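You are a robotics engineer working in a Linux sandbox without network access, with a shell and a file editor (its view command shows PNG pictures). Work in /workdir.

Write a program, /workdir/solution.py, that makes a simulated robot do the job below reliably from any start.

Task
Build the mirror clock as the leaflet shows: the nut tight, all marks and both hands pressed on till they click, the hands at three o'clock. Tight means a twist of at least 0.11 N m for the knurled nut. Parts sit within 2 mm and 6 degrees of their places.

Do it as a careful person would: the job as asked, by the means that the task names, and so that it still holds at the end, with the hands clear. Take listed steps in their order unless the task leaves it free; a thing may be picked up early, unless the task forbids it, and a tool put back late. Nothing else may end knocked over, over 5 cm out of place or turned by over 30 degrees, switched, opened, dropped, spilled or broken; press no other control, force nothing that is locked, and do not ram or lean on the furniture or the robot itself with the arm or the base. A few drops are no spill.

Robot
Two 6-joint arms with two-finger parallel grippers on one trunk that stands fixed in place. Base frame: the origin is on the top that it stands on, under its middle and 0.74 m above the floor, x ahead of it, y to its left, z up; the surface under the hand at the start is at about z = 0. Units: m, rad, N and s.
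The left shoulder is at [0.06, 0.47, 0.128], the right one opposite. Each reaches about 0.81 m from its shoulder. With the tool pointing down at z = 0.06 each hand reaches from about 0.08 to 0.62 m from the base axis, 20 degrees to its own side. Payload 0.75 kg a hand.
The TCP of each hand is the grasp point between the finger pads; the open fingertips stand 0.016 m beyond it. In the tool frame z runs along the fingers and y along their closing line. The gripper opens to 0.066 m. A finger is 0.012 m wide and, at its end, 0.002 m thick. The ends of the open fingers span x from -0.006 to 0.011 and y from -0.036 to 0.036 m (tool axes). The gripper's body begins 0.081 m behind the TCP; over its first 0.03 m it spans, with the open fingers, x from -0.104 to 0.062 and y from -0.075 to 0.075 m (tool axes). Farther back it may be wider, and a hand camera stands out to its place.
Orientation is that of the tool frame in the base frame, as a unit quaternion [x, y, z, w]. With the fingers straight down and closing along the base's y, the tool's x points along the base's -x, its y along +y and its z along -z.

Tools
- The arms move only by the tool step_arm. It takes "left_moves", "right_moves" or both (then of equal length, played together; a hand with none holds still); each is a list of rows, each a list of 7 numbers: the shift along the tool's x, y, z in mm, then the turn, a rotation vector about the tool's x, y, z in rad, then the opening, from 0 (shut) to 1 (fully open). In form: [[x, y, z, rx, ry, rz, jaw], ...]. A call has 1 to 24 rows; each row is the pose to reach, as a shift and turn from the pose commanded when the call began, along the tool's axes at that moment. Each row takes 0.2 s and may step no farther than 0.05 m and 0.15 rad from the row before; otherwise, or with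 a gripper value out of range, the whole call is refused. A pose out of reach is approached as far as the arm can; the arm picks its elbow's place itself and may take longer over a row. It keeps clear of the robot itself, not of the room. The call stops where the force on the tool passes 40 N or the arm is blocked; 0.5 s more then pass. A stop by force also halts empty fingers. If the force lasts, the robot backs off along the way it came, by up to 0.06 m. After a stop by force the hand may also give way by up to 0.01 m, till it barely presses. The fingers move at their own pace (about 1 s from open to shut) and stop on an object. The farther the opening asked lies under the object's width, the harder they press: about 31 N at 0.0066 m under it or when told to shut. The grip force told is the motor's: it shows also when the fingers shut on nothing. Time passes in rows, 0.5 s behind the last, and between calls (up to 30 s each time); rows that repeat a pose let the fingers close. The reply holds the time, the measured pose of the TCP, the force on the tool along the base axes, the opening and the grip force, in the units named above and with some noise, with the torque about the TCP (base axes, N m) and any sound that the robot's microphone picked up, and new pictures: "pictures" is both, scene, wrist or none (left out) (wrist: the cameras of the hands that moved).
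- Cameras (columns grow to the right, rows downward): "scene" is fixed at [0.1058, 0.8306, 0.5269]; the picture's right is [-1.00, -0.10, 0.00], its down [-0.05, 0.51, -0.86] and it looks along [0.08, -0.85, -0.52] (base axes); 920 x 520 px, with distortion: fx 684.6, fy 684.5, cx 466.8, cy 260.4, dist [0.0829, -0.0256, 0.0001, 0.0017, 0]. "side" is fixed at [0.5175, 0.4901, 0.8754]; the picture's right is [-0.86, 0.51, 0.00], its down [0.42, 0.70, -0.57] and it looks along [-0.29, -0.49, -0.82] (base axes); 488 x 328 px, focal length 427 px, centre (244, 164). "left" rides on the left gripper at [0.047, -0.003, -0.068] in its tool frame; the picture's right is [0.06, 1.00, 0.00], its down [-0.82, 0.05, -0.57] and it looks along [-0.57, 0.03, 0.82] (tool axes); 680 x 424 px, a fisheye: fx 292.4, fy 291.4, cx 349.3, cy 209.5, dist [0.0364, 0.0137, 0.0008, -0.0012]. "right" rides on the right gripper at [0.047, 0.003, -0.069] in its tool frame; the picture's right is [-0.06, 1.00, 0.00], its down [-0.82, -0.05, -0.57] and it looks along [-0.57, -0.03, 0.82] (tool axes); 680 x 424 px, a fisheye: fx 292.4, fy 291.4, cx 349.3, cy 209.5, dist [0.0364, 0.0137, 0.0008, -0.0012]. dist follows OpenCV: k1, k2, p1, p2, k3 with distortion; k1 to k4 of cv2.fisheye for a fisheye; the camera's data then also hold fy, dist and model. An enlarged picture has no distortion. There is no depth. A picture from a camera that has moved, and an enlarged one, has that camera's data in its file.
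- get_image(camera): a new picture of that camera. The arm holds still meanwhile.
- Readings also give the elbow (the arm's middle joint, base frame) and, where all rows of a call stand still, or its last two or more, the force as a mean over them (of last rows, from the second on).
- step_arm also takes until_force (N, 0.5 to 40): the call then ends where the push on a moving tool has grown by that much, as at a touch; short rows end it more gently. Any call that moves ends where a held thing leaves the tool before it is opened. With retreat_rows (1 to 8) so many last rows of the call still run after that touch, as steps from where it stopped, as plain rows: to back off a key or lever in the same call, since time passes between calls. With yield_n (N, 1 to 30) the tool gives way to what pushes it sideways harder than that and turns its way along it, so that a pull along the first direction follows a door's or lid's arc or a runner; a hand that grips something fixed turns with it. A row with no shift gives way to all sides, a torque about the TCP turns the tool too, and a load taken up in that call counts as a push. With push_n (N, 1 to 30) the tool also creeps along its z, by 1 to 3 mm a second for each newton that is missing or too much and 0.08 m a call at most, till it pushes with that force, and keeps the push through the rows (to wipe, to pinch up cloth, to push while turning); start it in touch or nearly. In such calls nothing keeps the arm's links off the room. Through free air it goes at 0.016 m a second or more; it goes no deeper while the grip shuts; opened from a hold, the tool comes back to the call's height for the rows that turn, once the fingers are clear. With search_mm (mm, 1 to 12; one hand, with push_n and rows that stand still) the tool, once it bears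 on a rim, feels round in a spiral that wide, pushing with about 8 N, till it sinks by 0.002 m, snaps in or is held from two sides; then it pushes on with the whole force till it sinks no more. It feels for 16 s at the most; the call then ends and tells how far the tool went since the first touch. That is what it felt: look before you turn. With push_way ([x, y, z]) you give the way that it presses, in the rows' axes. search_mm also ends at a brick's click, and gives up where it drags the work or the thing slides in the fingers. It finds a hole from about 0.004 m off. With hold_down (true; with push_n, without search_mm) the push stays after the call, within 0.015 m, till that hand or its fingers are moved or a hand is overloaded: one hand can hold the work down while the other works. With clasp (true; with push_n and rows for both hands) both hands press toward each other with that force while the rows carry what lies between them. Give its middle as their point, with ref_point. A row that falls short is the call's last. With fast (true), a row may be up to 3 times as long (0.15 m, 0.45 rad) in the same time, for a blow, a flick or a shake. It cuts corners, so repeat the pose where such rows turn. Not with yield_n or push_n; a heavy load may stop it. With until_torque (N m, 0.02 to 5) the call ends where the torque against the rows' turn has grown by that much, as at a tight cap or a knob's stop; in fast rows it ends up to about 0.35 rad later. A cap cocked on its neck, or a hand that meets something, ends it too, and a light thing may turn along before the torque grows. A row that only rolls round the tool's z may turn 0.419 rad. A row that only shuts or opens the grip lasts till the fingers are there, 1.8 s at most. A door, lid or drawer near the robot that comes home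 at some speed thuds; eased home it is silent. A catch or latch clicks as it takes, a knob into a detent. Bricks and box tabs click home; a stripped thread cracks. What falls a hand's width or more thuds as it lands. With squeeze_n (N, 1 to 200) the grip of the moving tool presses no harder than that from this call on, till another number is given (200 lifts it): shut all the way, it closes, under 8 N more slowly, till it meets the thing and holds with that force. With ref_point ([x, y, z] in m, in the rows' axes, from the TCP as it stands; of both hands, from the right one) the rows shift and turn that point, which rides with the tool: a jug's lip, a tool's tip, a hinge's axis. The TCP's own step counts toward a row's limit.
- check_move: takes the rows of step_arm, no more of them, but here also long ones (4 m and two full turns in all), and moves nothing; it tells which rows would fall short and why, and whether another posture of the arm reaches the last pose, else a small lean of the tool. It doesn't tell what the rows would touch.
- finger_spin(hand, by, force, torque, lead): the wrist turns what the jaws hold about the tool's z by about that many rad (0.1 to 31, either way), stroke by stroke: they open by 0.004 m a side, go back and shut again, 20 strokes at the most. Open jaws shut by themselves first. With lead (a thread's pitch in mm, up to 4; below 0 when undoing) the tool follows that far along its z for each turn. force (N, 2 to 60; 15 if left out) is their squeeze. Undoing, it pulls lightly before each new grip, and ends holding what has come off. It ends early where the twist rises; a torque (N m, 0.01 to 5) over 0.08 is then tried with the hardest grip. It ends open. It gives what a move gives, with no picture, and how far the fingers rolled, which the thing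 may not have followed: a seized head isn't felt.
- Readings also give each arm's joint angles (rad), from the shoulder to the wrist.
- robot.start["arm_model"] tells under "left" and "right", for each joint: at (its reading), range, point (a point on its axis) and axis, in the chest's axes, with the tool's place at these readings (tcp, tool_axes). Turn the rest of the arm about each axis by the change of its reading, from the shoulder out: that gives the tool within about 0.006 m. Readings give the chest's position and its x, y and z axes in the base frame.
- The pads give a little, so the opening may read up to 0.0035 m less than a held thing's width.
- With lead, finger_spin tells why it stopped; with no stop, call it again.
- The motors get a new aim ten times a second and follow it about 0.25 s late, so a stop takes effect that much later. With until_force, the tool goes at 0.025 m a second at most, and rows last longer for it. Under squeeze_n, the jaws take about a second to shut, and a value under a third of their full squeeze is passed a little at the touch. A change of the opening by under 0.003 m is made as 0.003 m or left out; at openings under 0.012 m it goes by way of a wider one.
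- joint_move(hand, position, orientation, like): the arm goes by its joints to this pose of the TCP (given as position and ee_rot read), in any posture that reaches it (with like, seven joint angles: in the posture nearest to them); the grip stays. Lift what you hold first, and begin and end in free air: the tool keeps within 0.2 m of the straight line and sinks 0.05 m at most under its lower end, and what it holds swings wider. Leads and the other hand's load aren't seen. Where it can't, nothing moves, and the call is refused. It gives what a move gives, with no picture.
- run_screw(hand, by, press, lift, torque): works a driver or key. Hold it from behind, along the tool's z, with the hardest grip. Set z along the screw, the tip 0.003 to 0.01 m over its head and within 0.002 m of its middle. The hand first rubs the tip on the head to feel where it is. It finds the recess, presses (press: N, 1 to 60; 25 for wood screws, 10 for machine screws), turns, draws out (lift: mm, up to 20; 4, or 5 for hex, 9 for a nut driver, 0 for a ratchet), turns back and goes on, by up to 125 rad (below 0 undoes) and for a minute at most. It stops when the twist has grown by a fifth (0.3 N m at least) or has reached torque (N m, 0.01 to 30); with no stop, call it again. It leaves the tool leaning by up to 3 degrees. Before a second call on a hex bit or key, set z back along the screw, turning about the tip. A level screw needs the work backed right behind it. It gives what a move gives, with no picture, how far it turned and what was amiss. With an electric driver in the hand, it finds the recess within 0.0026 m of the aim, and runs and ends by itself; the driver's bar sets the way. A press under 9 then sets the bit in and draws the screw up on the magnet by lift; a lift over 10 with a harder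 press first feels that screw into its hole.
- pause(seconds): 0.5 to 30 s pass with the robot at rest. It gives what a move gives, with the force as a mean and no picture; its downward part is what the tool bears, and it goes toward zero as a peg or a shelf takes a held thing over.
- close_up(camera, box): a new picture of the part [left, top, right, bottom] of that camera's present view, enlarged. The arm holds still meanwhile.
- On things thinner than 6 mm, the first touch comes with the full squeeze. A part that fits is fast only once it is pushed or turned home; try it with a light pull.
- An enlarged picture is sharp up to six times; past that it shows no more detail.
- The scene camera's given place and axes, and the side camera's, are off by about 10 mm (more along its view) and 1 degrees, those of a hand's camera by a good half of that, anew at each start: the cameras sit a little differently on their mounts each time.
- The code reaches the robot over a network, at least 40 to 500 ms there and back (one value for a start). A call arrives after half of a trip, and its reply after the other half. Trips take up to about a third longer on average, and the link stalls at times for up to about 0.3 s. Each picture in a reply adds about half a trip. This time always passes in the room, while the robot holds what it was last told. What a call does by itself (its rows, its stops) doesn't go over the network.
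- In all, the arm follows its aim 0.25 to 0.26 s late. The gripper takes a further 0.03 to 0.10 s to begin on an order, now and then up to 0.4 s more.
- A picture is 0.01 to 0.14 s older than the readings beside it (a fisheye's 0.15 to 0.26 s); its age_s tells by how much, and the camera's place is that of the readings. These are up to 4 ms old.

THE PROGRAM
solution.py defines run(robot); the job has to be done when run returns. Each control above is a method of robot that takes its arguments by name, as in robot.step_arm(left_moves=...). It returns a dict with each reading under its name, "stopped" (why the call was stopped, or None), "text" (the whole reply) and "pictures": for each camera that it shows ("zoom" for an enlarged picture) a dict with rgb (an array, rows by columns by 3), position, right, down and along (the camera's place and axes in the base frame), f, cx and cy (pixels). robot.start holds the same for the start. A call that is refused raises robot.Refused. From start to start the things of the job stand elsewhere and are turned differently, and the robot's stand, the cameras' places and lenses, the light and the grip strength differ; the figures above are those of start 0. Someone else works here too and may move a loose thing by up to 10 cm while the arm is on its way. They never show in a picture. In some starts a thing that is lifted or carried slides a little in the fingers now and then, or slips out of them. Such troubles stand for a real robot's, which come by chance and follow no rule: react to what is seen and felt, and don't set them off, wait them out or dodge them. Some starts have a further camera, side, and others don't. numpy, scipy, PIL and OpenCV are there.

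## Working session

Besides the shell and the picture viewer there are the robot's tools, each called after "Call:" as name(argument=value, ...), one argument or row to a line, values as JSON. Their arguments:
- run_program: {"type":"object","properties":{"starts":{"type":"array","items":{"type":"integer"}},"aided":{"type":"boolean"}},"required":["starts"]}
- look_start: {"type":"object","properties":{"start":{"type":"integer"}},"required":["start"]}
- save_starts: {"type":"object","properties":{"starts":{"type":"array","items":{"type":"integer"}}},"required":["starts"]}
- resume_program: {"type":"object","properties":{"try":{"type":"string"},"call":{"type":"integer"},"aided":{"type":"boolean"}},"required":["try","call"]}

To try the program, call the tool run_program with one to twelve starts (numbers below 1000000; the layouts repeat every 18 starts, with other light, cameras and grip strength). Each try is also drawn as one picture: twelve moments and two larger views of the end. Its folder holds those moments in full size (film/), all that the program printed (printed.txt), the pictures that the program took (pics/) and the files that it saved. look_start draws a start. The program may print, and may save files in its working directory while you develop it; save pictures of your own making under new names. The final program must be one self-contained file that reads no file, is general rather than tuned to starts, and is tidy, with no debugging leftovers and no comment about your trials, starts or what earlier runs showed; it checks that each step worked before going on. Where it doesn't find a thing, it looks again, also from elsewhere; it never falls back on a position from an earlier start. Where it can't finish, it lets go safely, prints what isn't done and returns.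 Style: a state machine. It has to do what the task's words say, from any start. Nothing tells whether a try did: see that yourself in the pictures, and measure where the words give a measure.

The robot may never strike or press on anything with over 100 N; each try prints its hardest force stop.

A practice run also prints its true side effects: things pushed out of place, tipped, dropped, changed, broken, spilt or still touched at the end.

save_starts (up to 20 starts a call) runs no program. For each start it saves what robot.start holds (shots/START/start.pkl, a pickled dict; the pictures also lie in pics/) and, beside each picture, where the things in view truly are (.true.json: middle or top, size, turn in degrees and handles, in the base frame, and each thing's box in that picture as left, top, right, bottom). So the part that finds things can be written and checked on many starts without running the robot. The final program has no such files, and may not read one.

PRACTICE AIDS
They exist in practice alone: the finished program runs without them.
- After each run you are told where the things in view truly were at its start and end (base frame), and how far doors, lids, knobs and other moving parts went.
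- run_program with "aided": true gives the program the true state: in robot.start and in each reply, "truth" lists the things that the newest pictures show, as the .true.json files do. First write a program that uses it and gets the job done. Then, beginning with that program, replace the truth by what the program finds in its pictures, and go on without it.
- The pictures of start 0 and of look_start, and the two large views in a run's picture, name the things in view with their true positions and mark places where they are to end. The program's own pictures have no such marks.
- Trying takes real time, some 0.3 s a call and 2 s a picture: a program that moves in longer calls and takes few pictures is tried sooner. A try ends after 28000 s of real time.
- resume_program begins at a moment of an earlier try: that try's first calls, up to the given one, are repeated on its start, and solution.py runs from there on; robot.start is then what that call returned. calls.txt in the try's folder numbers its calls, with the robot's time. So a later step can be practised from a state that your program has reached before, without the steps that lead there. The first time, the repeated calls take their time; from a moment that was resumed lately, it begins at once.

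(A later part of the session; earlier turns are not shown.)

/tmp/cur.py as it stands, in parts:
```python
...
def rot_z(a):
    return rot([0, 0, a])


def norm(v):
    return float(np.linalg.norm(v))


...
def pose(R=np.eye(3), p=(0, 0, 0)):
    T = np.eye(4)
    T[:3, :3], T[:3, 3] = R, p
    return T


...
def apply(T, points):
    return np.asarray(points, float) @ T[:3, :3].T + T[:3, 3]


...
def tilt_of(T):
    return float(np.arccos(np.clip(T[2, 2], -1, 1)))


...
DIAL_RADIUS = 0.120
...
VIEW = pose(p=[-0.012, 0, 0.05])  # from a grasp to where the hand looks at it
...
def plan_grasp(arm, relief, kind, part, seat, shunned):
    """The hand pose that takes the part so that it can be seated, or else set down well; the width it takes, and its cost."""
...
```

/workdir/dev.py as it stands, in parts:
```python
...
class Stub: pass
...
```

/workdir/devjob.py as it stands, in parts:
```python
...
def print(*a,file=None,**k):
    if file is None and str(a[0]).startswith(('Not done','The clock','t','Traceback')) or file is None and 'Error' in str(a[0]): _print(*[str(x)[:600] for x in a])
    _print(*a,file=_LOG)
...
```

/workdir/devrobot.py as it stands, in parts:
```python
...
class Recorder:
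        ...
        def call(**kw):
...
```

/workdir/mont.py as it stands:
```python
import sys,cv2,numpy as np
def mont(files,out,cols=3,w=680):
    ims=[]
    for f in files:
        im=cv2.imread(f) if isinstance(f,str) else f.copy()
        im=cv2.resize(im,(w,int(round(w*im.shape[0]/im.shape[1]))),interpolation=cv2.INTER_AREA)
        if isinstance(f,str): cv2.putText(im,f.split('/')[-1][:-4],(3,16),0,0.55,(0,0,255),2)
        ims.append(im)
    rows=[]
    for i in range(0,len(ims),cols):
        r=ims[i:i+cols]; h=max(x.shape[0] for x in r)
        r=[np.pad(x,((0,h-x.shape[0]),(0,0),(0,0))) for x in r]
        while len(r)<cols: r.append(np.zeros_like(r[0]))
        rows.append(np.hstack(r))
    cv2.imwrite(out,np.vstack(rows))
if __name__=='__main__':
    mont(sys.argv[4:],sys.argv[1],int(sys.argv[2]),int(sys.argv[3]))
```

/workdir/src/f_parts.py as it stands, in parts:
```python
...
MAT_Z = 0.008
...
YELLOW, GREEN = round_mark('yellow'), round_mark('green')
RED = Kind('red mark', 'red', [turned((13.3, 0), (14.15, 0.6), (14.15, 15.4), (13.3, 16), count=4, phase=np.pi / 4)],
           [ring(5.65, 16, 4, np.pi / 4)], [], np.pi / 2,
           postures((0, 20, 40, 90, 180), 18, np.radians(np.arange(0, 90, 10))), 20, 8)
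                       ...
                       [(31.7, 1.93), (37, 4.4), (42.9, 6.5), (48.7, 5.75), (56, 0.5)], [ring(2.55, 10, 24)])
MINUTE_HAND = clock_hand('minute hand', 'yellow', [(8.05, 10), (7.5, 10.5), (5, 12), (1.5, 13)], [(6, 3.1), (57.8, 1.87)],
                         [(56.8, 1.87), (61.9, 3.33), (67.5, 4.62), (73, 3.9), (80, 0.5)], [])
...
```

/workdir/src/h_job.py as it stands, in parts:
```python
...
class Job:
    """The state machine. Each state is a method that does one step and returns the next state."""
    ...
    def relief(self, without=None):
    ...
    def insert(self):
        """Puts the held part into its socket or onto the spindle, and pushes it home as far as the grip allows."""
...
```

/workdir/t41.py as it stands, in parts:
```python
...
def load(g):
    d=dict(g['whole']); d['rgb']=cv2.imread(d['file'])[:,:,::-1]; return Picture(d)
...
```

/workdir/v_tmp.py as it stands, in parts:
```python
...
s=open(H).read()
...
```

```bash
cd /workdir && for s in 78 24 42 96 114 132 6; do echo "--- $s"; grep -v '^  \[' runs/039_start$s/log.txt | cut -c1-140 | awk '/== pick/{f=1} f' | grep -E '^(==|!!|held|seated)' | sed 's/minute hand //; s/ call.*//' | tr '\n' ';'; echo; done
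```

```text
--- 78
== pick r t92;== carry r t103;held [-0.9, -0.2, -7.1] t8.7 y-179.3;== insert r t112;held [-0.7, -0.0, -4.3] t2.4 y-179.1;!! insert Trouble('the part does not go in');== recover r t127;== carry r t129;held [0.3, -0.1, -6.3] t2.6 y-179.1;== insert r t131;held [-0.1, 0.0, -4.3] t6.4 y-178.8;== check r t162;seated [-0.3, 0.3, 1.6] t1.9 y-6.3;== pick r t166;== carry r t179;held [0.7, -0.1, -4.0] t6.3 y-1.2;== insert r t180;held [0.6, -0.1, -3.8] t6.5 y-1.2;== check r t194;seated [-0.4, 0.3, 1.7] t2.1 y-1.8;== press r t197;== check r t209;seated [-0.3, 0.4, -0.2] t0.5 y-0.8;== choose r t212;== finish r t212;
--- 24
== pick r t94;== carry r t105;held [0.3, 0.1, -4.8] t6.5 y-179.0;held [0.6, 0.1, -5.8] t8.1 y-179.0;== insert r t116;held [-0.2, -0.1, -4.5] t9.8 y-179.3;== check r t130;seated [-0.4, 0.2, 1.5] t2.2 y-1.9;== press r t135;== check r t155;seated [-0.5, 0.2, 2.0] t2.0 y21.1;== pick r t159;== carry r t173;held [-0.0, 0.1, -5.0] t1.2 y-0.2;held [-0.7, 0.1, -3.2] t0.5 y-0.2;== insert r t177;held [-0.0, 0.1, -5.2] t1.1 y-0.2;== check r t196;seated [-0.4, 0.2, 1.5] t2.5 y-1.1;== press r t199;== check r t216;seated [-0.2, 0.4, -0.4] t0.5 y-0.3;== choose r t219;== finish r t219;
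--- 42
== pick r t102;== carry r t114;held [1.8, -0.1, -7.2] t5.3 y-169.5;held [1.0, 0.0, -5.5] t4.9 y-169.6;== insert r t127;held [2.8, 0.5, -4.9] t5.1 y-155.3;!! insert Trouble('the part does not go in');== recover r t134;== carry r t138;held [2.6, 0.5, -4.4] t5.8 y-155.3;== insert r t140;held [2.4, 0.5, -4.2] t6.0 y-155.2;== check r t155;seated [-0.4, 0.3, 1.5] t2.4 y-1.0;== press r t159;== check r t176;seated [-0.3, 0.3, -0.5] t0.8 y-0.8;== choose r t180;== finish r t180;
--- 96
== pick r t98;== carry r t112;held [0.8, -0.1, -4.5] t7.5 y178.9;== insert r t120;held [0.4, 0.1, -3.1] t6.7 y178.6;== check r t157;seated [-0.4, 0.3, 1.6] t2.0 y-2.7;== pick r t162;== carry r t175;held [-0.2, 0.2, -3.4] t6.1 y3.4;== insert r t176;held [-0.2, 0.2, -3.3] t6.1 y3.6;== check r t190;seated [-0.6, 0.3, 1.4] t3.3 y-0.2;== press r t193;== check r t209;seated [-0.2, 0.3, -0.4] t0.5 y0.4;== choose r t212;== finish r t212;
--- 114
== pick r t100;== carry r t113;held [-0.1, 0.1, -5.3] t6.3 y179.9;held [-0.3, 0.3, -4.6] t6.0 y-180.0;== insert r t124;held [-0.5, 0.1, -4.5] t8.4 y179.9;== check r t145;seated [-0.4, 0.3, 2.0] t2.0 y-2.8;== pick r t149;== carry r t163;held [1.5, -0.0, -4.2] t4.3 y-1.8;== insert r t164;held [1.7, 0.1, -4.0] t4.6 y-1.9;== check r t186;seated [-0.4, 0.3, 2.0] t2.2 y-1.8;== press r t188;== check r t206;seated [-0.3, 0.4, -0.1] t0.6 y0.2;== choose r t209;== finish r t209;
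--- 132
== pick r t94;== carry r t108;held [-0.8, 0.0, -4.5] t6.8 y-179.2;== insert r t116;held [-0.5, 0.1, -3.1] t2.1 y-178.1;== check r t156;seated [-0.4, 0.2, 1.7] t2.3 y0.1;== press r t160;== check r t177;seated [-0.3, 0.3, -0.4] t0.5 y1.4;== choose r t181;== finish r t181;
--- 6
== pick r t96;== carry r t109;held [1.0, 0.1, -4.1] t7.5 y-179.1;== insert r t117;held [0.7, 0.2, -3.4] t7.3 y-179.0;== check r t132;seated [-0.3, 0.4, -0.2] t0.6 y-0.2;== choose r t136;== finish r t136;
```

```bash
cd /workdir && grep -n "DIAL_RADIUS\b.*=" src/b_dial.py; grep -n "DIAL_Z.*=" src/*.py; ls runs/039_start60/pics | grep png | tr '\n' ' ' | cut -c1-1500; sed -n '150,160p' runs/039_start60/calls.txt | cut -c1-150; grep -n "^  \[" runs/039_start60/log.txt | sed -n '140,162p' | cut -c1-200
```

```text
6:DIAL_RADIUS = 0.120
src/b_dial.py:7:DIAL_Z = 0.036
000_left.png 000_right.png 000_scene.png 000_side.png 003_left.png 007_right.png 012_right.png 016_right.png 020_right.png 023_right.png 030_left.png 034_left.png 037_left.png 041_left.png 045_left.png 048_left.png 052_left.png 056_left.png 061_right.png 064_right.png 068_right.png 072_right.png 075_right.png 076_zoom.png 080_right.png 081_zoom.png 084_right.png 085_zoom.png 089_right.png 090_zoom.png 094_right.png 097_right.png 101_right.png 102_zoom.png 106_right.png 107_zoom.png 111_right.png 112_zoom.png 116_right.png 117_zoom.png 122_right.png 123_zoom.png 127_right.png 128_zoom.png 132_right.png 133_zoom.png 139_left.png 140_zoom.png 143_left.png 144_zoom.png 148_left.png 151_left.png 154_left.png 158_left.png 162_right.png 166_right.png 169_right.png 172_right.png 176_right.png 177_zoom.png 180_right.png 181_zoom.png 186_right.png 187_zoom.png 190_right.png 191_zoom.png 195_right.png 196_zoom.png 200_right.png 201_zoom.png 205_right.png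 206_zoom.png 209_right.png 210_zoom.png 215_right.png 216_zoom.png 219_right.png 220_zoom.png 224_right.png 225_zoom.png 229_right.png 230_zoom.png 234_right.png 235_zoom.png 238_right.png 239_zoom.png 244_left.png 245_zoom.png 248_left.png 249_zoom.png 252_left.png 255_left.png 261_left.png 262_zoom.png 265_left.png 266_zoom.png 271_right.png 272_zoom.png 277_right.png 278_zoom.png 281_right.png 282_zoom.png 285_right.png 289_right.png 292_right.png 295_right.png 301_left.png 304_left.png 
150 223.7 s step_arm
151 224.8 s pause
152 225.1 s get_image
153 225.3 s close_up
154 232.0 s step_arm
155 234.6 s step_arm
156 235.7 s pause
157 235.9 s get_image
158 236.0 s close_up
159 241.2 s step_arm
160 242.4 s pause
268:  [196 get_image pic77]
269:  [197 close_up pic78]
272:  [198 step_ r t315 w825 n22]  [ 387.4 -181.3   76.4] F [7.6, 7.9, -2.1] w 0.066 0.1  
273:  [200 get_image pic79]
275:  [201 close_up pic80]
279:  [202 step_ r t324 w849 n15]  [ 381.3 -163.3   81.1] F [-3.5, -5.9, -0.3] w 0.066 0.0  
280:  [204 get_image pic81]
282:  [205 close_up pic82]
289:  [206 step_ r t332 w872 n16]  [ 311.7 -474.5  184.2] F [7.3, 2.1, 2.1] w 0.066 0.0  
291:  [207 step_ l t336 w880 n16]  [251.4 162.6  83.1] F [1.6, -1.0, 4.6] w 0.066 0.1  
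292:  [209 get_image pic83]
294:  [210 close_up pic84]
295:  [211 step_ l t341 w894 n15]  [236.5 149.3  77. ] F [-3.2, 8.7, -1.2] w 0.066 0.0  
296:  [213 get_image pic85]
298:  [214 close_up pic86]
299:  [215 step_ l t347 w910 n19]  [252.5 164.7 141. ] F [-3.4, 4.2, -2.0] w 0.066 0.1  
300:  [217 get_image pic87]
302:  [218 step_ l t352 w921 n13]  [246.6 160.  141.1] F [-2.8, 7.2, -2.6] w 0.066 0.2  
303:  [220 get_image pic88]
309:  [223 step_ l t358 w938 n20]  [ 49.4 141.2  83.4] F [-0.3, -1.6, 4.2] w 0.066 0.0  
310:  [225 get_image pic89]
312:  [226 close_up pic90]
318:  [227 step_ l t364 w953 n11]  [271.4 123.3  83.2] F [1.2, -1.1, 3.1] w 0.066 0.1  
```

```bash
cd /workdir && P=runs/039_start60/pics; python3 mont.py my/m.png 3 620 $P/072_right.png $P/075_right.png $P/176_right.png $P/180_right.png $P/181_zoom.png $P/186_right.png $P/187_zoom.png $P/106_right.png $P/107_zoom.png
```

```text
(no output)
```

View /workdir/my/m.png

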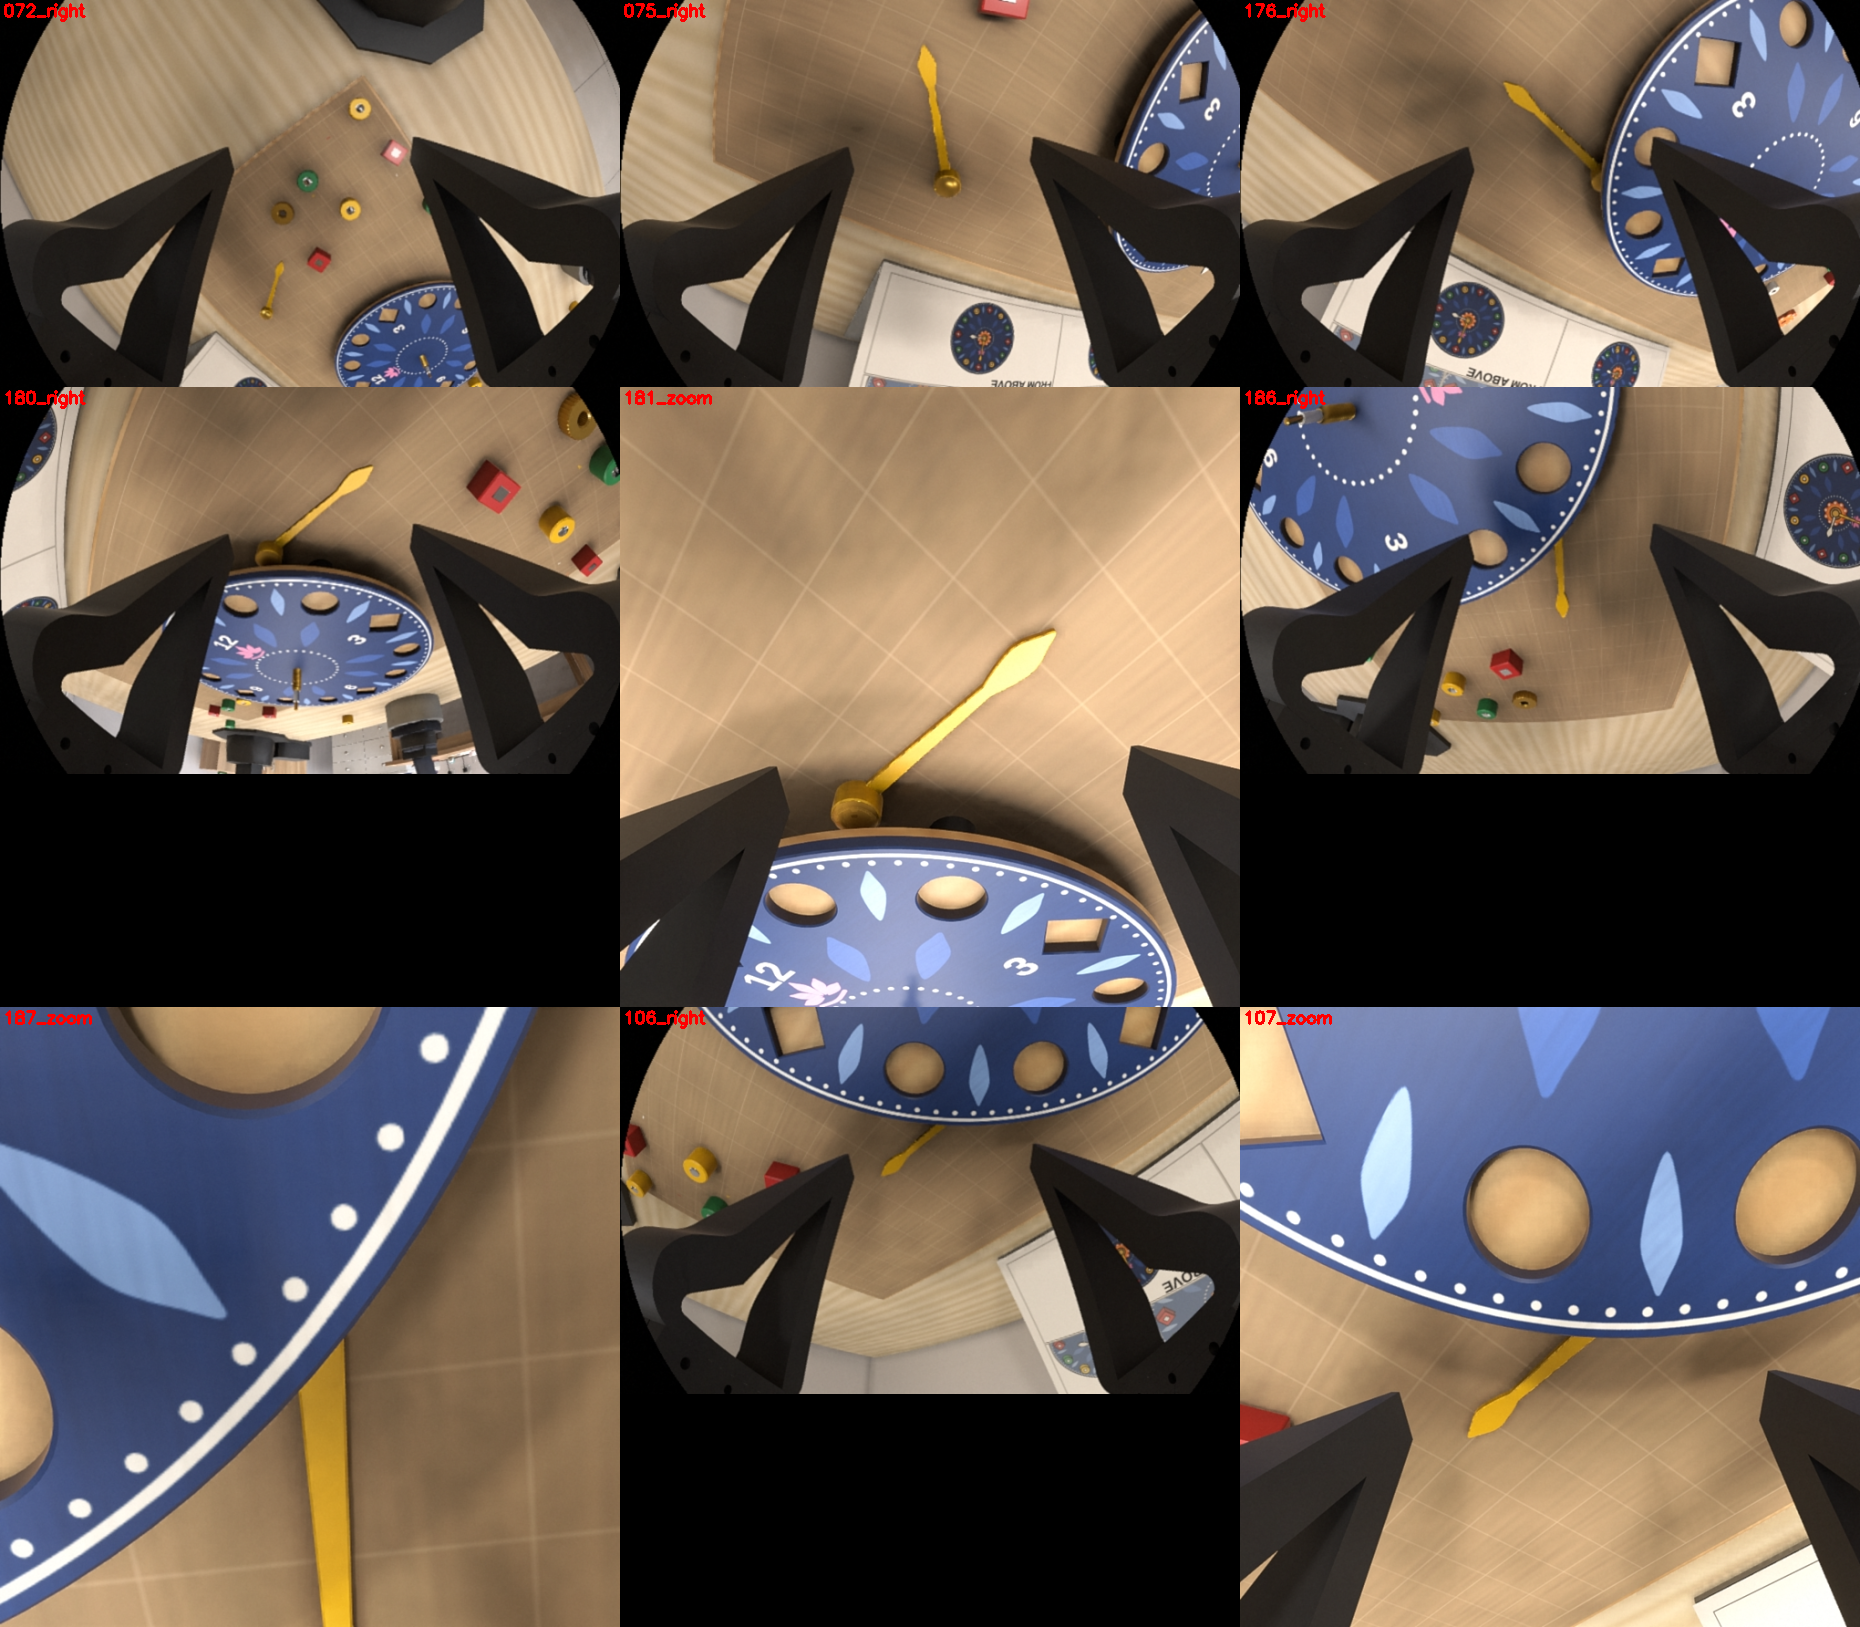

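```bash
cd /workdir && cat > my/moved.py <<'E'
import re,glob
import numpy as np
for f in sorted(glob.glob('runs/0[1-3]*_start*/log.txt')):
    L=[l.rstrip() for l in open(f) if not l.startswith('  [')]
    dial=None; looks=0; out=[]
    for i,l in enumerate(L):
        m=re.search(r'dial \[([-\d.]+), ([-\d.]+)',l)
        if m: dial=np.array([float(m[1]),float(m[2])])
        if l.startswith('== carry'): break
        if l.startswith('== look'):
            looks+=1; out.append(re.sub(r' t\d+ call.* at','',l[8:]))
        if l.startswith('== pick'): out.append('PICK')
        m=re.match(r'recognise (.*) s([\d.]+) \[([-\d.]+), ([-\d.]+)',l)
        if m and float(m[2])>0.6: out.append(f'{m[1]} {m[3]},{m[4]} r{np.hypot(float(m[3])-dial[0],float(m[4])-dial[1]):.0f}')
        m=re.match(r'measure (.*) s([\d.]+)',l)
        if m and float(m[2])<0.5: out.append('GONE')
    if 'GONE' in out or (out and len(out)>1 and not any(' r' in o[3:] and ',' in o for o in out[1:2])): print(f[5:-8],' | '.join(out)[:330])
E
python3 my/moved.py
```

```text
019_start38 r red mark at 3 [170.2, -241.7, 14.0] | r red mark at 3 [175.2, -303.5, 14.0] | red mark 173.2,-302.6 r305 | PICK
020_start42 l rosette [370.4, 321.2, 14.0] | l rosette [449.7, 362.3, 14.0] | rosette 462.9,363.9 r446 | PICK
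023_start53 r red mark at 3 [145.4, -243.8, 14.0] | r red mark at 3 [177.5, -195.8, 14.0] | red mark 174.5,-197.0 r204 | PICK
026_start55 l hour hand [300.3, 155.0, 14.0] | hour hand 316.7,171.1 r209 | PICK | GONE | l hour hand [299.5, 154.4, 13.6]
027_start50 l hour hand [362.9, 237.5, 14.0] | l hour hand [323.5, 204.8, 14.0] | hour hand 316.8,182.9 r144 | PICK
038_start79 r minute hand [127.4, -359.8, 14.0] | yellow mark 127.5,-356.6 r369 | r minute hand [238.4, -253.0, 14.0] | yellow mark 234.4,-256.8 r246 | r minute hand [388.0, -213.2, 14.0] | minute hand 363.9,-189.5 r205 | PICK | GONE | r minute hand [389.0, -215.3, 15.4] | r minute hand [313.0, -315.8, 14.0] | nut 312.8,-315.4 r308 | r minu
039_start60 r minute hand [413.9, -252.1, 14.0] | minute hand 443.3,-234.0 r219 | PICK | GONE | r minute hand [414.2, -255.1, 17.8] | r minute hand [398.3, -167.5, 14.0] | r minute hand [395.3, -173.6, 14.0] | r minute hand [204.6, -368.1, 14.0] | yellow mark 206.9,-369.4 r329 | r minute hand [281.1, -284.6, 14.0] | yellow mark 276.1,-290.0
```

```bash
cd /workdir && cat runs/039_start24/log.txt | cut -c1-170 | awk '/== press/{f++} f==1' | head -48; echo; cat runs/039_start24/log.txt | cut -c1-170 | awk '/== press/{f++} f==2' | head -34; cat o_x.py
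```

```text
== press r minute hand t135 call98 w366
  [99 step_ r t140 w375 n18]  [306.7 -62.6 108.7] F [-3.5, -4.4, 0.3] w 0.0659 0.0  
  [100 step_ r t142 w379 n1]  [307.1 -62.1 108.6] F [-5.5, -8.3, -1.5] w 0.0 25.7  
  [101 step_ r t143 w381 n2]  [305.6 -62.3  99. ] F [4.4, 7.9, 2.3] w 0.0 26.1  
   settled off [-0.4, -0.6, -0.9, 10.9, -0.9, -0.8]
  [102 step_ r t144 w383 n2]  [306.3 -61.8  96.2] F [4.1, 5.8, 2.0] w 0.0 26.2  
  [103 step_ r t145 w387 n3]  [306.4 -63.1  94.3] F [-5.4, -9.8, 6.1] w 0.0 25.8  
   bear 4 off [0.5, -1.5, 0.3, 3.0, -2.7, 1.6]
  [104 step_ r t147 w393 n3]  [306.6 -62.8  94.2] F [-0.1, -1.3, 14.6] w 0.0 25.6  
   bear 9 off [0.7, -1.2, 0.2, 3.0, -4.7, 1.6]
  [105 step_ r t148 w399 n3]  [307.2 -62.5  93.8] F [0.4, 0.1, 20.0] w 0.0 26.1  
   bear 14 off [1.3, -0.9, -0.2, 3.0, -4.7, 1.8]
  [106 step_ r t149 w404 n3]  [307.4 -62.3  93.5] F [-2.7, -6.8, 21.0] w 0.0 25.7  
   bear 18 off [1.5, -0.7, -0.5, 5.0, -6.9, 1.5]
  [107 step_ r t150 w410 n3]  [307.4 -62.3  93.5] F [-2.4, -2.7, 28.3] w 0.0 25.9  
   bear 22 off [1.6, -0.7, -0.5, 5.0, -8.9, 1.5]
  [108 step_ r t151 w414 n3]  [307.4 -62.3  93.5] F [-3.0, -5.7, 29.2] w 0.0 25.7  
   bear 25 off [1.5, -0.7, -0.5, 4.9, -8.8, 1.5]
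  [109 step_ r t153 w419 n3]  [308.5 -59.9  93.7] F [-2.1, -0.4, 32.5] w 0.0 25.3  
   bear 28 off [2.8, 1.8, -0.2, 12.7, -16.9, 0.9]
  [110 step_ r t154 w425 n3]  [307.  -59.9  94.5] F [-1.9, -4.1, -0.6] w 0.0 26.2  
   bear 0 off [1.1, 1.7, 0.5, 3.1, -6.5, 4.1]
  [111 step_ r t155 w430 n2]  [306.6 -60.  102.8] F [-1.3, -3.6, -3.9] w 0.0 25.5  
== check r minute hand t155 call111 w430
  [112 step_ r t159 w437 n18]  [309.8 -71.8 135.1] F [-1.3, -4.4, -4.0] w 0.0656 0.0  
  [114 get_image pic31]
dial [312.3, -57.3, 35.9] t0.1 y-0.3
  [115 close_up pic32]
measure minute hand s0.74 [311.8, -57.1, 69.4] t1.9 y20.8 guess-off [-0.5, 0.2, 2.0, 6.5, 34.8, 368.1]
seated [-0.5, 0.2, 2.0] t2.0 y21.1

== pick r minute hand t159 call115 w445
  grasp r c6.7 [312.0, -57.1, 72.9] t0.8 y20.8 head-0.66 w0.0165 held [-0.2, 0.0, -3.5] t1.8 y-0.0
  [116 step_ r t165 w453 n8]  [305.8 -66.7 135.4] F [3.6, 5.0, 0.8] w 0.0656 0.1  
  [118 get_image pic33]
  [119 close_up pic34]
measure minute hand s0.91 [312.0, -57.1, 68.9] t4.0 y21.8 guess-off [0.2, -0.1, -0.5, -19.0, 38.9, 17.0]
  grasp r c6.7 [312.4, -56.9, 72.3] t0.3 y21.8 head-0.64 w0.0165 held [-0.5, 0.0, -3.5] t4.0 y-0.0
  [120 step_ r t168 w462 n4]  [313.  -58.9 105.2] F [-0.2, 1.5, 3.3] w 0.0297 0.0  
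  [121 step_ r t169 w464 n2]  [314.5 -61.1  95.9] F [2.4, 5.0, 1.7] w 0.0297 0.0  
   settled off [0.4, -0.5, -0.4, 5.8, -19.6, -0.6]
  [122 step_ r t170 w466 n2]  [314.  -60.5  82.7] F [-3.5, -4.4, 0.4] w 0.0297 0.0  
  [123 step_ r t171 w468 n2]  [314.6 -60.6  84.6] F [-2.5, -5.2, -2.3] w 0.0297 0.0  
   settled off [0.2, -0.0, -0.6, -6.7, 4.1, 2.9]
  [124 step_ r t172 w471 n1]  [315.1 -60.8  84.9] F [-2.8, -4.6, 1.1] w 0.0154 33.3  
  [125 step_ r t173 w474 n2]  [314.8 -61.   97.7] F [1.0, -0.1, -4.4] w 0.0154 32.9  
== carry r minute hand t173 call125 w474
seating [313.1, -57.3, 70.5] t4.1 y-0.3

== press r minute hand t199 call152 w567
  [153 step_ r t203 w573 n11]  [313.3 -62.4 109.3] F [-6.0, -9.7, -1.3] w 0.0659 0.0  
  [154 step_ r t205 w578 n1]  [314.2 -60.1 109. ] F [1.1, 1.6, 1.7] w 0.0 26.2  
  [155 step_ r t206 w581 n2]  [314.5 -61.5 101.4] F [3.3, 2.4, 2.6] w 0.0 25.8  
  [156 step_ r t207 w584 n2]  [312.9 -63.6  95.3] F [3.7, 6.5, 1.7] w 0.0 26.3  
  [157 step_ r t208 w587 n2]  [313.  -62.1  99.6] F [-3.7, -6.8, -2.8] w 0.0 25.9  
   settled off [-0.7, 0.1, 0.6, 8.2, -4.0, 2.3]
  [158 step_ r t209 w591 n2]  [313.3 -63.   94.5] F [2.8, 5.6, 1.3] w 0.0 25.7  
  [159 step_ r t210 w598 n3]  [312.9 -63.2  93.4] F [-4.6, -8.2, 6.6] w 0.0 26.3  
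   bear 4 off [-0.8, -1.0, 0.4, 4.1, -2.0, -2.3]
  [160 step_ r t211 w607 n3]  [312.9 -63.1  93.2] F [-3.2, -4.8, 12.3] w 0.0 25.4  
   bear 9 off [-0.8, -0.9, 0.2, 4.0, -0.0, -4.3]
  [161 step_ r t212 w616 n3]  [313.  -62.8  93.1] F [-1.8, -2.2, 18.2] w 0.0 25.9  
   bear 14 off [-0.7, -0.5, 0.1, 6.1, -0.1, -2.3]
  [162 step_ r t214 w624 n3]  [313.4 -62.6  92.3] F [0.7, -1.0, 21.6] w 0.0 25.9  ['heard: snap']
   bear 18 off [-0.4, -0.3, -0.7, 4.1, 1.9, -4.2]
  [163 step_ r t215 w633 n3]  [313.  -62.8  92.4] F [-1.2, -1.8, 0.2] w 0.0 25.7  
   bear 0 off [-0.7, -0.6, -0.6, 0.1, 2.0, -4.3]
  [164 step_ r t216 w636 n2]  [313.  -62.8  99.8] F [-0.8, -1.5, -4.1] w 0.0 25.4  
== check r minute hand t216 call164 w636
  [165 step_ r t219 w643 n11]  [308.4 -70.  131.9] F [3.9, 6.3, -1.5] w 0.0659 0.0  
  [167 get_image pic43]
dial [312.1, -57.3, 35.7] t0.1 y-0.3
  [168 close_up pic44]
measure minute hand s0.86 [311.8, -56.9, 66.7] t0.5 y-0.6 guess-off [-0.2, 0.4, -0.4, 6.9, 4.9, -5.5]
seated [-0.2, 0.4, -0.4] t0.5 y-0.3

== choose r minute hand t219 call168 w651
== finish r minute hand t219 call168 w651
  [169 step_ r t225 w662 n19]  [ 311.4 -472.1  183. ] F [7.5, 1.6, 2.1] w 0.0659 0.0  
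The clock is built.
t225 calls 169 pics 44
ONLY=lambda s:s.kind.is_hand
LIMIT=900
_init=Job.__init__
def _init2(s,robot):
    _init(s,robot)
    k=int(round(robot.start['left_position'][0]*1e4))
    s.rng=np.random.RandomState(k); s.drops=Counter()
Job.__init__=_init2
_carry=Job.carry
def stage(s,under):
    arm,kind=s.arm,s.seat.kind
    rel=s.relief(); best=None
    for _ in range(300):
        if under:
            a=s.rng.uniform(-np.pi,np.pi); r=DIAL_RADIUS+s.rng.uniform(0.022,0.04); yaw=a+np.pi+s.rng.uniform(-.7,.7); z=MAT_Z
        else:
            a=np.pi/12+np.pi/6*s.rng.randint(12); r=0.097; yaw=a+s.rng.uniform(-.6,.6); z=DIAL_Z
        P=pose(rot_z(yaw),[s.dial[0,3]+r*np.cos(a),s.dial[1,3]+r*np.sin(a),z])
        if under and not(abs(np.sin(a))>.75): continue
        Hh=P@inv(s.held); back=pose(p=-0.055*P[:3,0]*under)
        pts=hand_points(arm.width+SPARE)
        c=rel.cost(arm,np.array([lifted(Hh,.002),lifted(back@Hh,.002)]),pts).sum()
        if any(norm((t.place-apply(X,p))[:2])<0.03 for t in s.things for X in (P,back@P) for p in kind.cloud[-12::3]): continue
        if c<25 and arm.posture(Hh) is not None and arm.posture(lifted(back@Hh,.03)) is not None: best=P,Hh,back; break
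    if best is None: say('NOSTAGE'); return False
    P,Hh,back=best
    s.travel(lifted(back@Hh,0.045 if under else .015))
    arm.go(lifted(back@Hh,0.006),shift=.012); arm.settle(lifted(back@Hh,0.005),.003,.002,2)
    if under: arm.go(lifted(Hh,.005),shift=.012)
    arm.bear(Hh,2); arm.bear(Hh,2)
    s.let_go(); arm.go(arm.hand@pose(p=[0,0,.04]),shift=.012)
    say('STAGED','under' if under else 'over',_P(P))
    return True
def carry(s):
    n=s.drops[s.seat.name]; s.drops[s.seat.name]+=1
    if n<2 and s.holding() and stage(s,n==0):
        s.tries.clear(); s.thing.place=s.arm.hand[:3,3]*[1,1,0]+[0,0,.014]
        s.look_round(s.thing.place+s.rng.uniform(-.03,.03,3)*[1,1,0])
        return s.choose
    return _carry(s)
Job.carry=carry
def _tr(s):
    t=s.robot.truth
    if not t: return ''
    t=t['things'] if isinstance(t,dict) else t
    return 'TRUE '+' | '.join(str({k:v for k,v in x.items() if k!='box'}) for x in t if s.seat.kind.name.split()[0] in x['name'])[:700]
_wrap(Job,'look_round',after=lambda r,s,*a:_tr(s))
_wrap(Job,'draw_out',after=lambda r,s:'drawn '+_P(s.arm.hand))
```

```bash
cd /workdir && cat tplan.py | head -60; cat devrobot.py | head -70; cat src/c_chain.py | head -40; grep -n "^HAND\|^WRIST\|^REACH" src/*.py
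```

```text
from dev import *
import time
def dial_of(st):
    D=[]
    for side in('left','right'):
        p=Picture(st['pictures'][side]); d=spot_dial(p,p.read)
        if d is not None: D.append(d[:3,3])
    return pose(p=[*np.mean(D,0)[:2],DIAL_Z]) if D else None
def part_pose(t,rng):
    k=BYNAME[t['name']]; c=np.array(t['centre']); R=rot_z(np.radians(t['yaw']))
    if t['tilt']>80: R=rot_z(rng.uniform(0,6.28))@rot_y(np.pi/2)
    elif t['tilt']>3: R=(rot_y(-np.radians(t['tilt'])) if abs(c[1])<0.36 and c[0]<0.21 else rot_x(-np.sign(c[1])*np.radians(t['tilt'])))@R
    return k,pose(R,c-R@k.centre)
def test(s,seed=0,verbose=False):
    rng=np.random.default_rng(seed)
    st=pickle.load(open(f'shots/{s}/start.pkl','rb')); r=Stub(); r.start=st; job=Job(r); r.n=0
    def cm(**kw):
        r.n+=1; (k,rows),=kw.items(); a=[a for a in job.arms if k.startswith(a.side)][0]; bad=[]
        for i,row in enumerate(rows):
            T=a.command@inv(HAND)@twist(np.array(row[:6])/[1000,1000,1000,1,1,1])@HAND
            if cramping(a,T[None],hand_points(row[6]*.066))[0]>(0.022/0.006)**2: bad.append(str(i+1))
        return {f'{a.side} hand would fall short':'row '+', '.join(bad)+' (row 1: x 0.02)'} if bad else {}
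    r.check_move=cm
    job.dial=DIALS[s]; job.leaflet_at=job.dial[:3,3]*[1,1,0]; out=[]
    def teleport(goal,opening=None):
        a=job.arm; rel=job.relief(); pts=job.points(opening or 0); path=plan_path(a,rel,goal,pts)
        if path:
            c=rel.crowding(a,np.array(path[1:-1] or path),pts)
            if c.max()>30: out.append(f'PATH{c.max():.0f}')
        q=a.posture(goal); assert q is not None; a.q=q; a.read=a.command=goal; a.width=opening or a.width
    job.travel=teleport
    for t in truth(s):
        k,T=part_pose(t,rng); th=Thing.__new__(Thing); th.colour,th.shunned,th.doubts,th.sightings=k.colour,[],0,2; th.know(k,T); job.things.append(th)
    n=0
    while job.todo and n<40:
        n+=1; job.choose(); a,th,kind=job.arm,job.thing,job.seat.kind; seat=job.dial@job.seat.place
        try:
            next(job.views(th.place))
            g,w,c=plan_grasp(a,job.relief(th),kind,th.pose,seat,[])
            if g is None: out.append(f'NOGRASP {job.seat.name} {th.place}'); break
            teleport(g@VIEW,FULL_OPENING); job.things.remove(th); job.held=inv(g)@th.pose; a.width=w
            goal=plan_seating(a,job.relief(),kind,seat,job.held)
            tag=f"{a.side[0]}:{kind.name[0]}{job.seat.name.split()[-1] if kind.is_mark else kind.name[1]}:{c:.0f}"
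            if goal is None or job.held[2,2]<0.9:
                sp=plan_spot(a,job.relief(),kind,job.held,job.dial,job.nearest_arm(seat[:3,3])); teleport(lifted(sp,0.012))
                T=sp@job.held; tl=np.degrees(tilt_of(T)); T=pose(turn_between(T[:3,2],UP)@T[:3,:3],[*apply(T,kind.middle)[:2],DIAL_Z]); th.know(kind,T); th.doubts=-1; job.things.append(th); job.held=None
                out.append(tag+f'>down{tl:.0f}')
            else:
                teleport(lifted(goal,job.seat.entry+0.011)); job.held=None; job.tick_off()
                if c>8 or verbose or tilt_of(goal)>0.25: out.append(tag+f't{np.degrees(tilt_of(goal)):.0f}')
        except Trouble as e: out.append(f'!!{job.seat.name} {e}'); break
    print(s,np.round(job.dial[:2,3]*1000),'OK' if not job.todo else 'FAIL',r.n,' '.join(out),flush=True)
if os.path.exists('my/dials.pkl'): DIALS=pickle.load(open('my/dials.pkl','rb'))
else:
    DIALS={s:dial_of(pickle.load(open(f'shots/{s}/start.pkl','rb'))) for s in range(18)}; pickle.dump(DIALS,open('my/dials.pkl','wb'))
if __name__=='__main__':
    for s in (map(int,sys.argv[1:]) if sys.argv[1:] else range(18)):
        if DIALS[s] is None: print(s,'no dial'); continue
        t=time.time(); test(s)
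    print(time.time()-t)


# ---- development wrapper (not part of the final program)
import pickle as _pk, time as _tm, traceback as _tb
np.set_printoptions(precision=4,suppress=True,linewidth=200)
_LOG=open('log.txt','w',buffering=1)
_W0=_tm.time()
def say(*a):
    print(*[np.round(x,4) if isinstance(x,(np.ndarray,float)) else x for x in a],file=_LOG)
LIMIT=1700
class Limit(BaseException): pass
def mm(x): return np.round(np.asarray(x)*1000,1)
class Recorder:
    def __init__(s,robot):
        s._r=robot; s.start=robot.start; s.Refused=robot.Refused; s._f=open('calls.pkl','wb'); s.n=0; s.npic=0; s.truth=robot.start.get('truth'); s.t=0
        _pk.dump(('start',{},s._strip(robot.start)),s._f)
    def _strip(s,r):
        r=dict(r); r['pictures']={k:{a:b for a,b in v.items() if a!='rgb'} for k,v in r.get('pictures',{}).items()}
        return r
    def __getattr__(s,name):
        def call(**kw):
            s.n+=1
            if s.t>LIMIT: raise Limit('dev time limit')
            r=getattr(s._r,name)(**kw)
            s.last=r; s.npic+=len(r.get('pictures',{}))
            if r.get('truth'): s.truth=r['truth']
            _pk.dump((name,kw,s._strip(r)),s._f); s._f.flush()
            side=kw.get('hand') or ('left' if 'left_moves' in kw else 'right' if 'right_moves' in kw else None)
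            if side and 'time_s' in r:
                s.t=r['time_s']
                extra=[l for l in r['text'].split('\n') if l and not l.startswith(('left_','right_','chest','time_s')) and 'joints allow' not in l and not l.startswith(('stops so far','stopped'))]
                opts={k:v for k,v in kw.items() if not k.endswith('_moves') and k not in('hand','pictures','position','orientation')}
                say(f"  [{s.n} {name[:5]} {side[0]} t{r['time_s']:.0f} w{_tm.time()-_W0:.0f} n{len(kw.get(side+'_moves',[]))}"+(f" pic{s.npic}" if r.get('pictures') else '')+']',opts or '',mm(r[side+'_position']),'F',r[side+'_ft_force'],'w',r[side+'_width'],r[side+'_gripper_force'],(r['stopped'] or '')[:70],extra or '')
            elif r.get('pictures'): say(f"  [{s.n} {name} pic{s.npic}]")
            return r
        return call
def guarded(f):
    def run(robot):
        try: f(Recorder(robot))
        except (Exception,Limit): say(_tb.format_exc()); print(_tb.format_exc()[-600:])
    return run


# ---------------------------------------------------------------- arm kinematics
# Hand frame: origin midway between the fingertips, z up along the fingers, y along their closing line,
# x away from the camera. Fingers that point straight down have no tilt in it.

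JOINTS = [0, 1, 3, 4, 5, 6]
HAND = pose(DOWN, [0.003, 0, 0.016])
WRIST = np.array([0.003, 0, 0.216])
REACH = 0.597  # from the shoulder to the wrist, with the elbow still a little bent


class Chain:
    """The six turning joints of one arm, from the robot's own model."""

    def __init__(self, start, side):
        model = start['arm_model'][side]
        chest = pose(np.array(start['chest axes']).T, start['chest position'])
        self.at = np.array(model['at'])[JOINTS]
        self.range = np.array(model['range'])[JOINTS]
        self.range[2, 0] = 0.3
        self.points = apply(chest, np.array(model['point'])[JOINTS])
        self.axes = unit(np.array(model['axis'])[JOINTS] @ chest[:3, :3].T)
        u, _, vt = np.linalg.svd(np.array(model['tool_axes']).T)
        self.hand = chest @ pose(u @ vt, model['tcp']) @ HAND
        self.shoulder = self.points[1]
        self.screws = np.zeros((6, 4, 4))
        self.screws[:, :3, :3] = np.cross(np.eye(3), self.axes[:, None])
        self.screws[:, :3, 3] = np.cross(self.points, self.axes)

    def links(self, q):
        """How each link has moved from the model's posture; q may hold many postures."""
        angle = (np.asarray(q) - self.at)[..., None, None]
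        moves = np.eye(4) + np.sin(angle) * self.screws + (1 - np.cos(angle)) * (self.screws @ self.screws)
        for k in range(1, 6):
            moves[..., k, :, :] = moves[..., k - 1, :, :] @ moves[..., k, :, :]
        return moves

    def forward(self, q):
        return self.links(q)[..., 5, :, :] @ self.hand
src/c_chain.py:8:HAND = pose(DOWN, [0.003, 0, 0.016])
src/c_chain.py:9:WRIST = np.array([0.003, 0, 0.216])
src/c_chain.py:10:REACH = 0.597  # from the shoulder to the wrist, with the elbow still a little bent
```

```bash
cd /workdir && cat dev.py | head -30; cat > my/trim.py <<'E'
import sys; sys.path.insert(0,'/workdir')
from tplan import *
def job_of(s):
    st=pickle.load(open(f'shots/{s}/start.pkl','rb')); r=Stub(); r.start=st; job=Job(r)
    r.check_move=lambda **kw:{}
    job.dial=DIALS[s]; job.leaflet_at=job.dial[:3,3]*[1,1,0]
    return job
if __name__=='__main__':
  job=job_of(6); rel=job.relief(); rng=np.random.default_rng(0)
  for kind in (RED,YELLOW):
    for r in (0.115,0.121,0.125,0.13,0.135,0.14,0.15):
        out=[]
        for a in np.radians([-70,-90,-120,-150,180,150,120,90,70]):
            P=pose(rot_z(rng.uniform(0,6.28)),job.dial[:3,3]*[1,1,0]+[r*np.cos(a),r*np.sin(a),MAT_Z])
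            seat=job.dial@[s for s in job.todo if s.kind is kind][0].place
            res=[plan_grasp(arm,rel,kind,P,seat,[]) for arm in job.arms]
            g,w,c=min(res,key=lambda x:x[2])
            cam=(g@VIEW@job.arms[0].mount)[:3,3]; p=apply(P,kind.middle); x=cam+(p-cam)*(cam[2]-0.033)/(cam[2]-p[2])
            out.append(f'{c:4.0f}t{np.degrees(tilt_of(g)):02.0f}'+('H' if norm((x-job.dial[:3,3])[:2])<DIAL_RADIUS+.003 else ' '))
        print(kind.name[:3],r,' '.join(out))
E
python3 my/trim.py
```

```text
import sys,glob,json,pickle,os
import numpy as np, cv2
from scipy.optimize import least_squares
from scipy.spatial import cKDTree
np.set_printoptions(precision=4,suppress=True,linewidth=170)
for _f in sorted(glob.glob('/workdir/src/[a-y]_*.py')): exec(compile(open(_f).read(),_f,'exec'))
from mont import mont
def loadpic(f):
    f=f[:-4] if f.endswith('.png') else f
    d=json.load(open(f+'.json')); d['rgb']=cv2.imread(f+'.png')[:,:,::-1]
    return Picture(d)
def rectify(pic,cam,z,cx,cy,half=0.125,res=0.00025):
    n=int(2*half/res); g=(np.arange(n)-(n-1)/2)*res
    P=np.stack(np.broadcast_arrays(cx-g[:,None],cy-g[None,:],z),-1)
    uv=pic.project(apply(inv(cam),P)).astype(np.float32)
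    return cv2.remap(pic.rgb,uv[...,0],uv[...,1],cv2.INTER_CUBIC)
def truth(s):
    T={}
    for f in glob.glob(f'/workdir/shots/{s%18}/pics/*.true.json'):
        for t in json.load(open(f))['things']: T[(t['name'],tuple(t['centre']))]=t
    return [T[k] for k in sorted(T)]
def calls(run):
    out=[]; f=open(f'/workdir/runs/{run}/calls.pkl','rb')
    pics=sorted(x for x in glob.glob(f'/workdir/runs/{run}/pics/*.png') if not os.path.basename(x).startswith('000_'))
    pics.sort(key=lambda x:int(os.path.basename(x).split('_')[0]))
    k=0
    while True:
        try: c=pickle.load(f)
        except EOFError: break
        if c[0]!='start':
red 0.115   83t00H   83t00H   83t00H   83t00H   83t00H   83t00H   83t00H   86t06H   88t06H
red 0.121   83t00    83t00    83t00    82t17    82t17    83t00H   84t00H   86t06H   88t11H
red 0.125   82t17    82t11    83t00    82t17    83t00    82t23    82t23    87t06H   83t23 
red 0.13   82t17    81t17     3t06    81t17    83t11    77t06    84t00    82t23    89t11H
red 0.135   72t06    81t17     3t00     3t00    72t06    82t11     4t00    82t23     8t23 
red 0.14    5t11     3t00     3t00     1t11     5t17    72t11     7t23    51t11    37t11 
red 0.15    1t00     2t17     0t00     1t00     1t00     3t00     4t23     5t23     7t23 
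yel 0.115   83t00H   83t00H   83t00H   82t06    83t00H   83t00H   83t00H   86t06H   87t06H
yel 0.121   82t17    82t17    81t17    82t17    82t11    82t17H   83t06H   86t06H   87t11H
yel 0.125   82t17    81t17    81t17    81t17    82t11    81t17    83t11H   86t06H   87t11H
yel 0.13    4t06     3t06     3t06     3t00     5t11     5t11    16t11    16t11    16t06 
yel 0.135    4t00     3t00     3t00     3t00     4t00     4t00     4t00     8t11    15t00 
yel 0.14    1t06     1t06     0t00     1t11     1t06     3t11     4t06     5t17     6t17 
yel 0.15    0t00     0t00     0t00     0t00     1t00     0t00     1t06     3t17     3t17 
```

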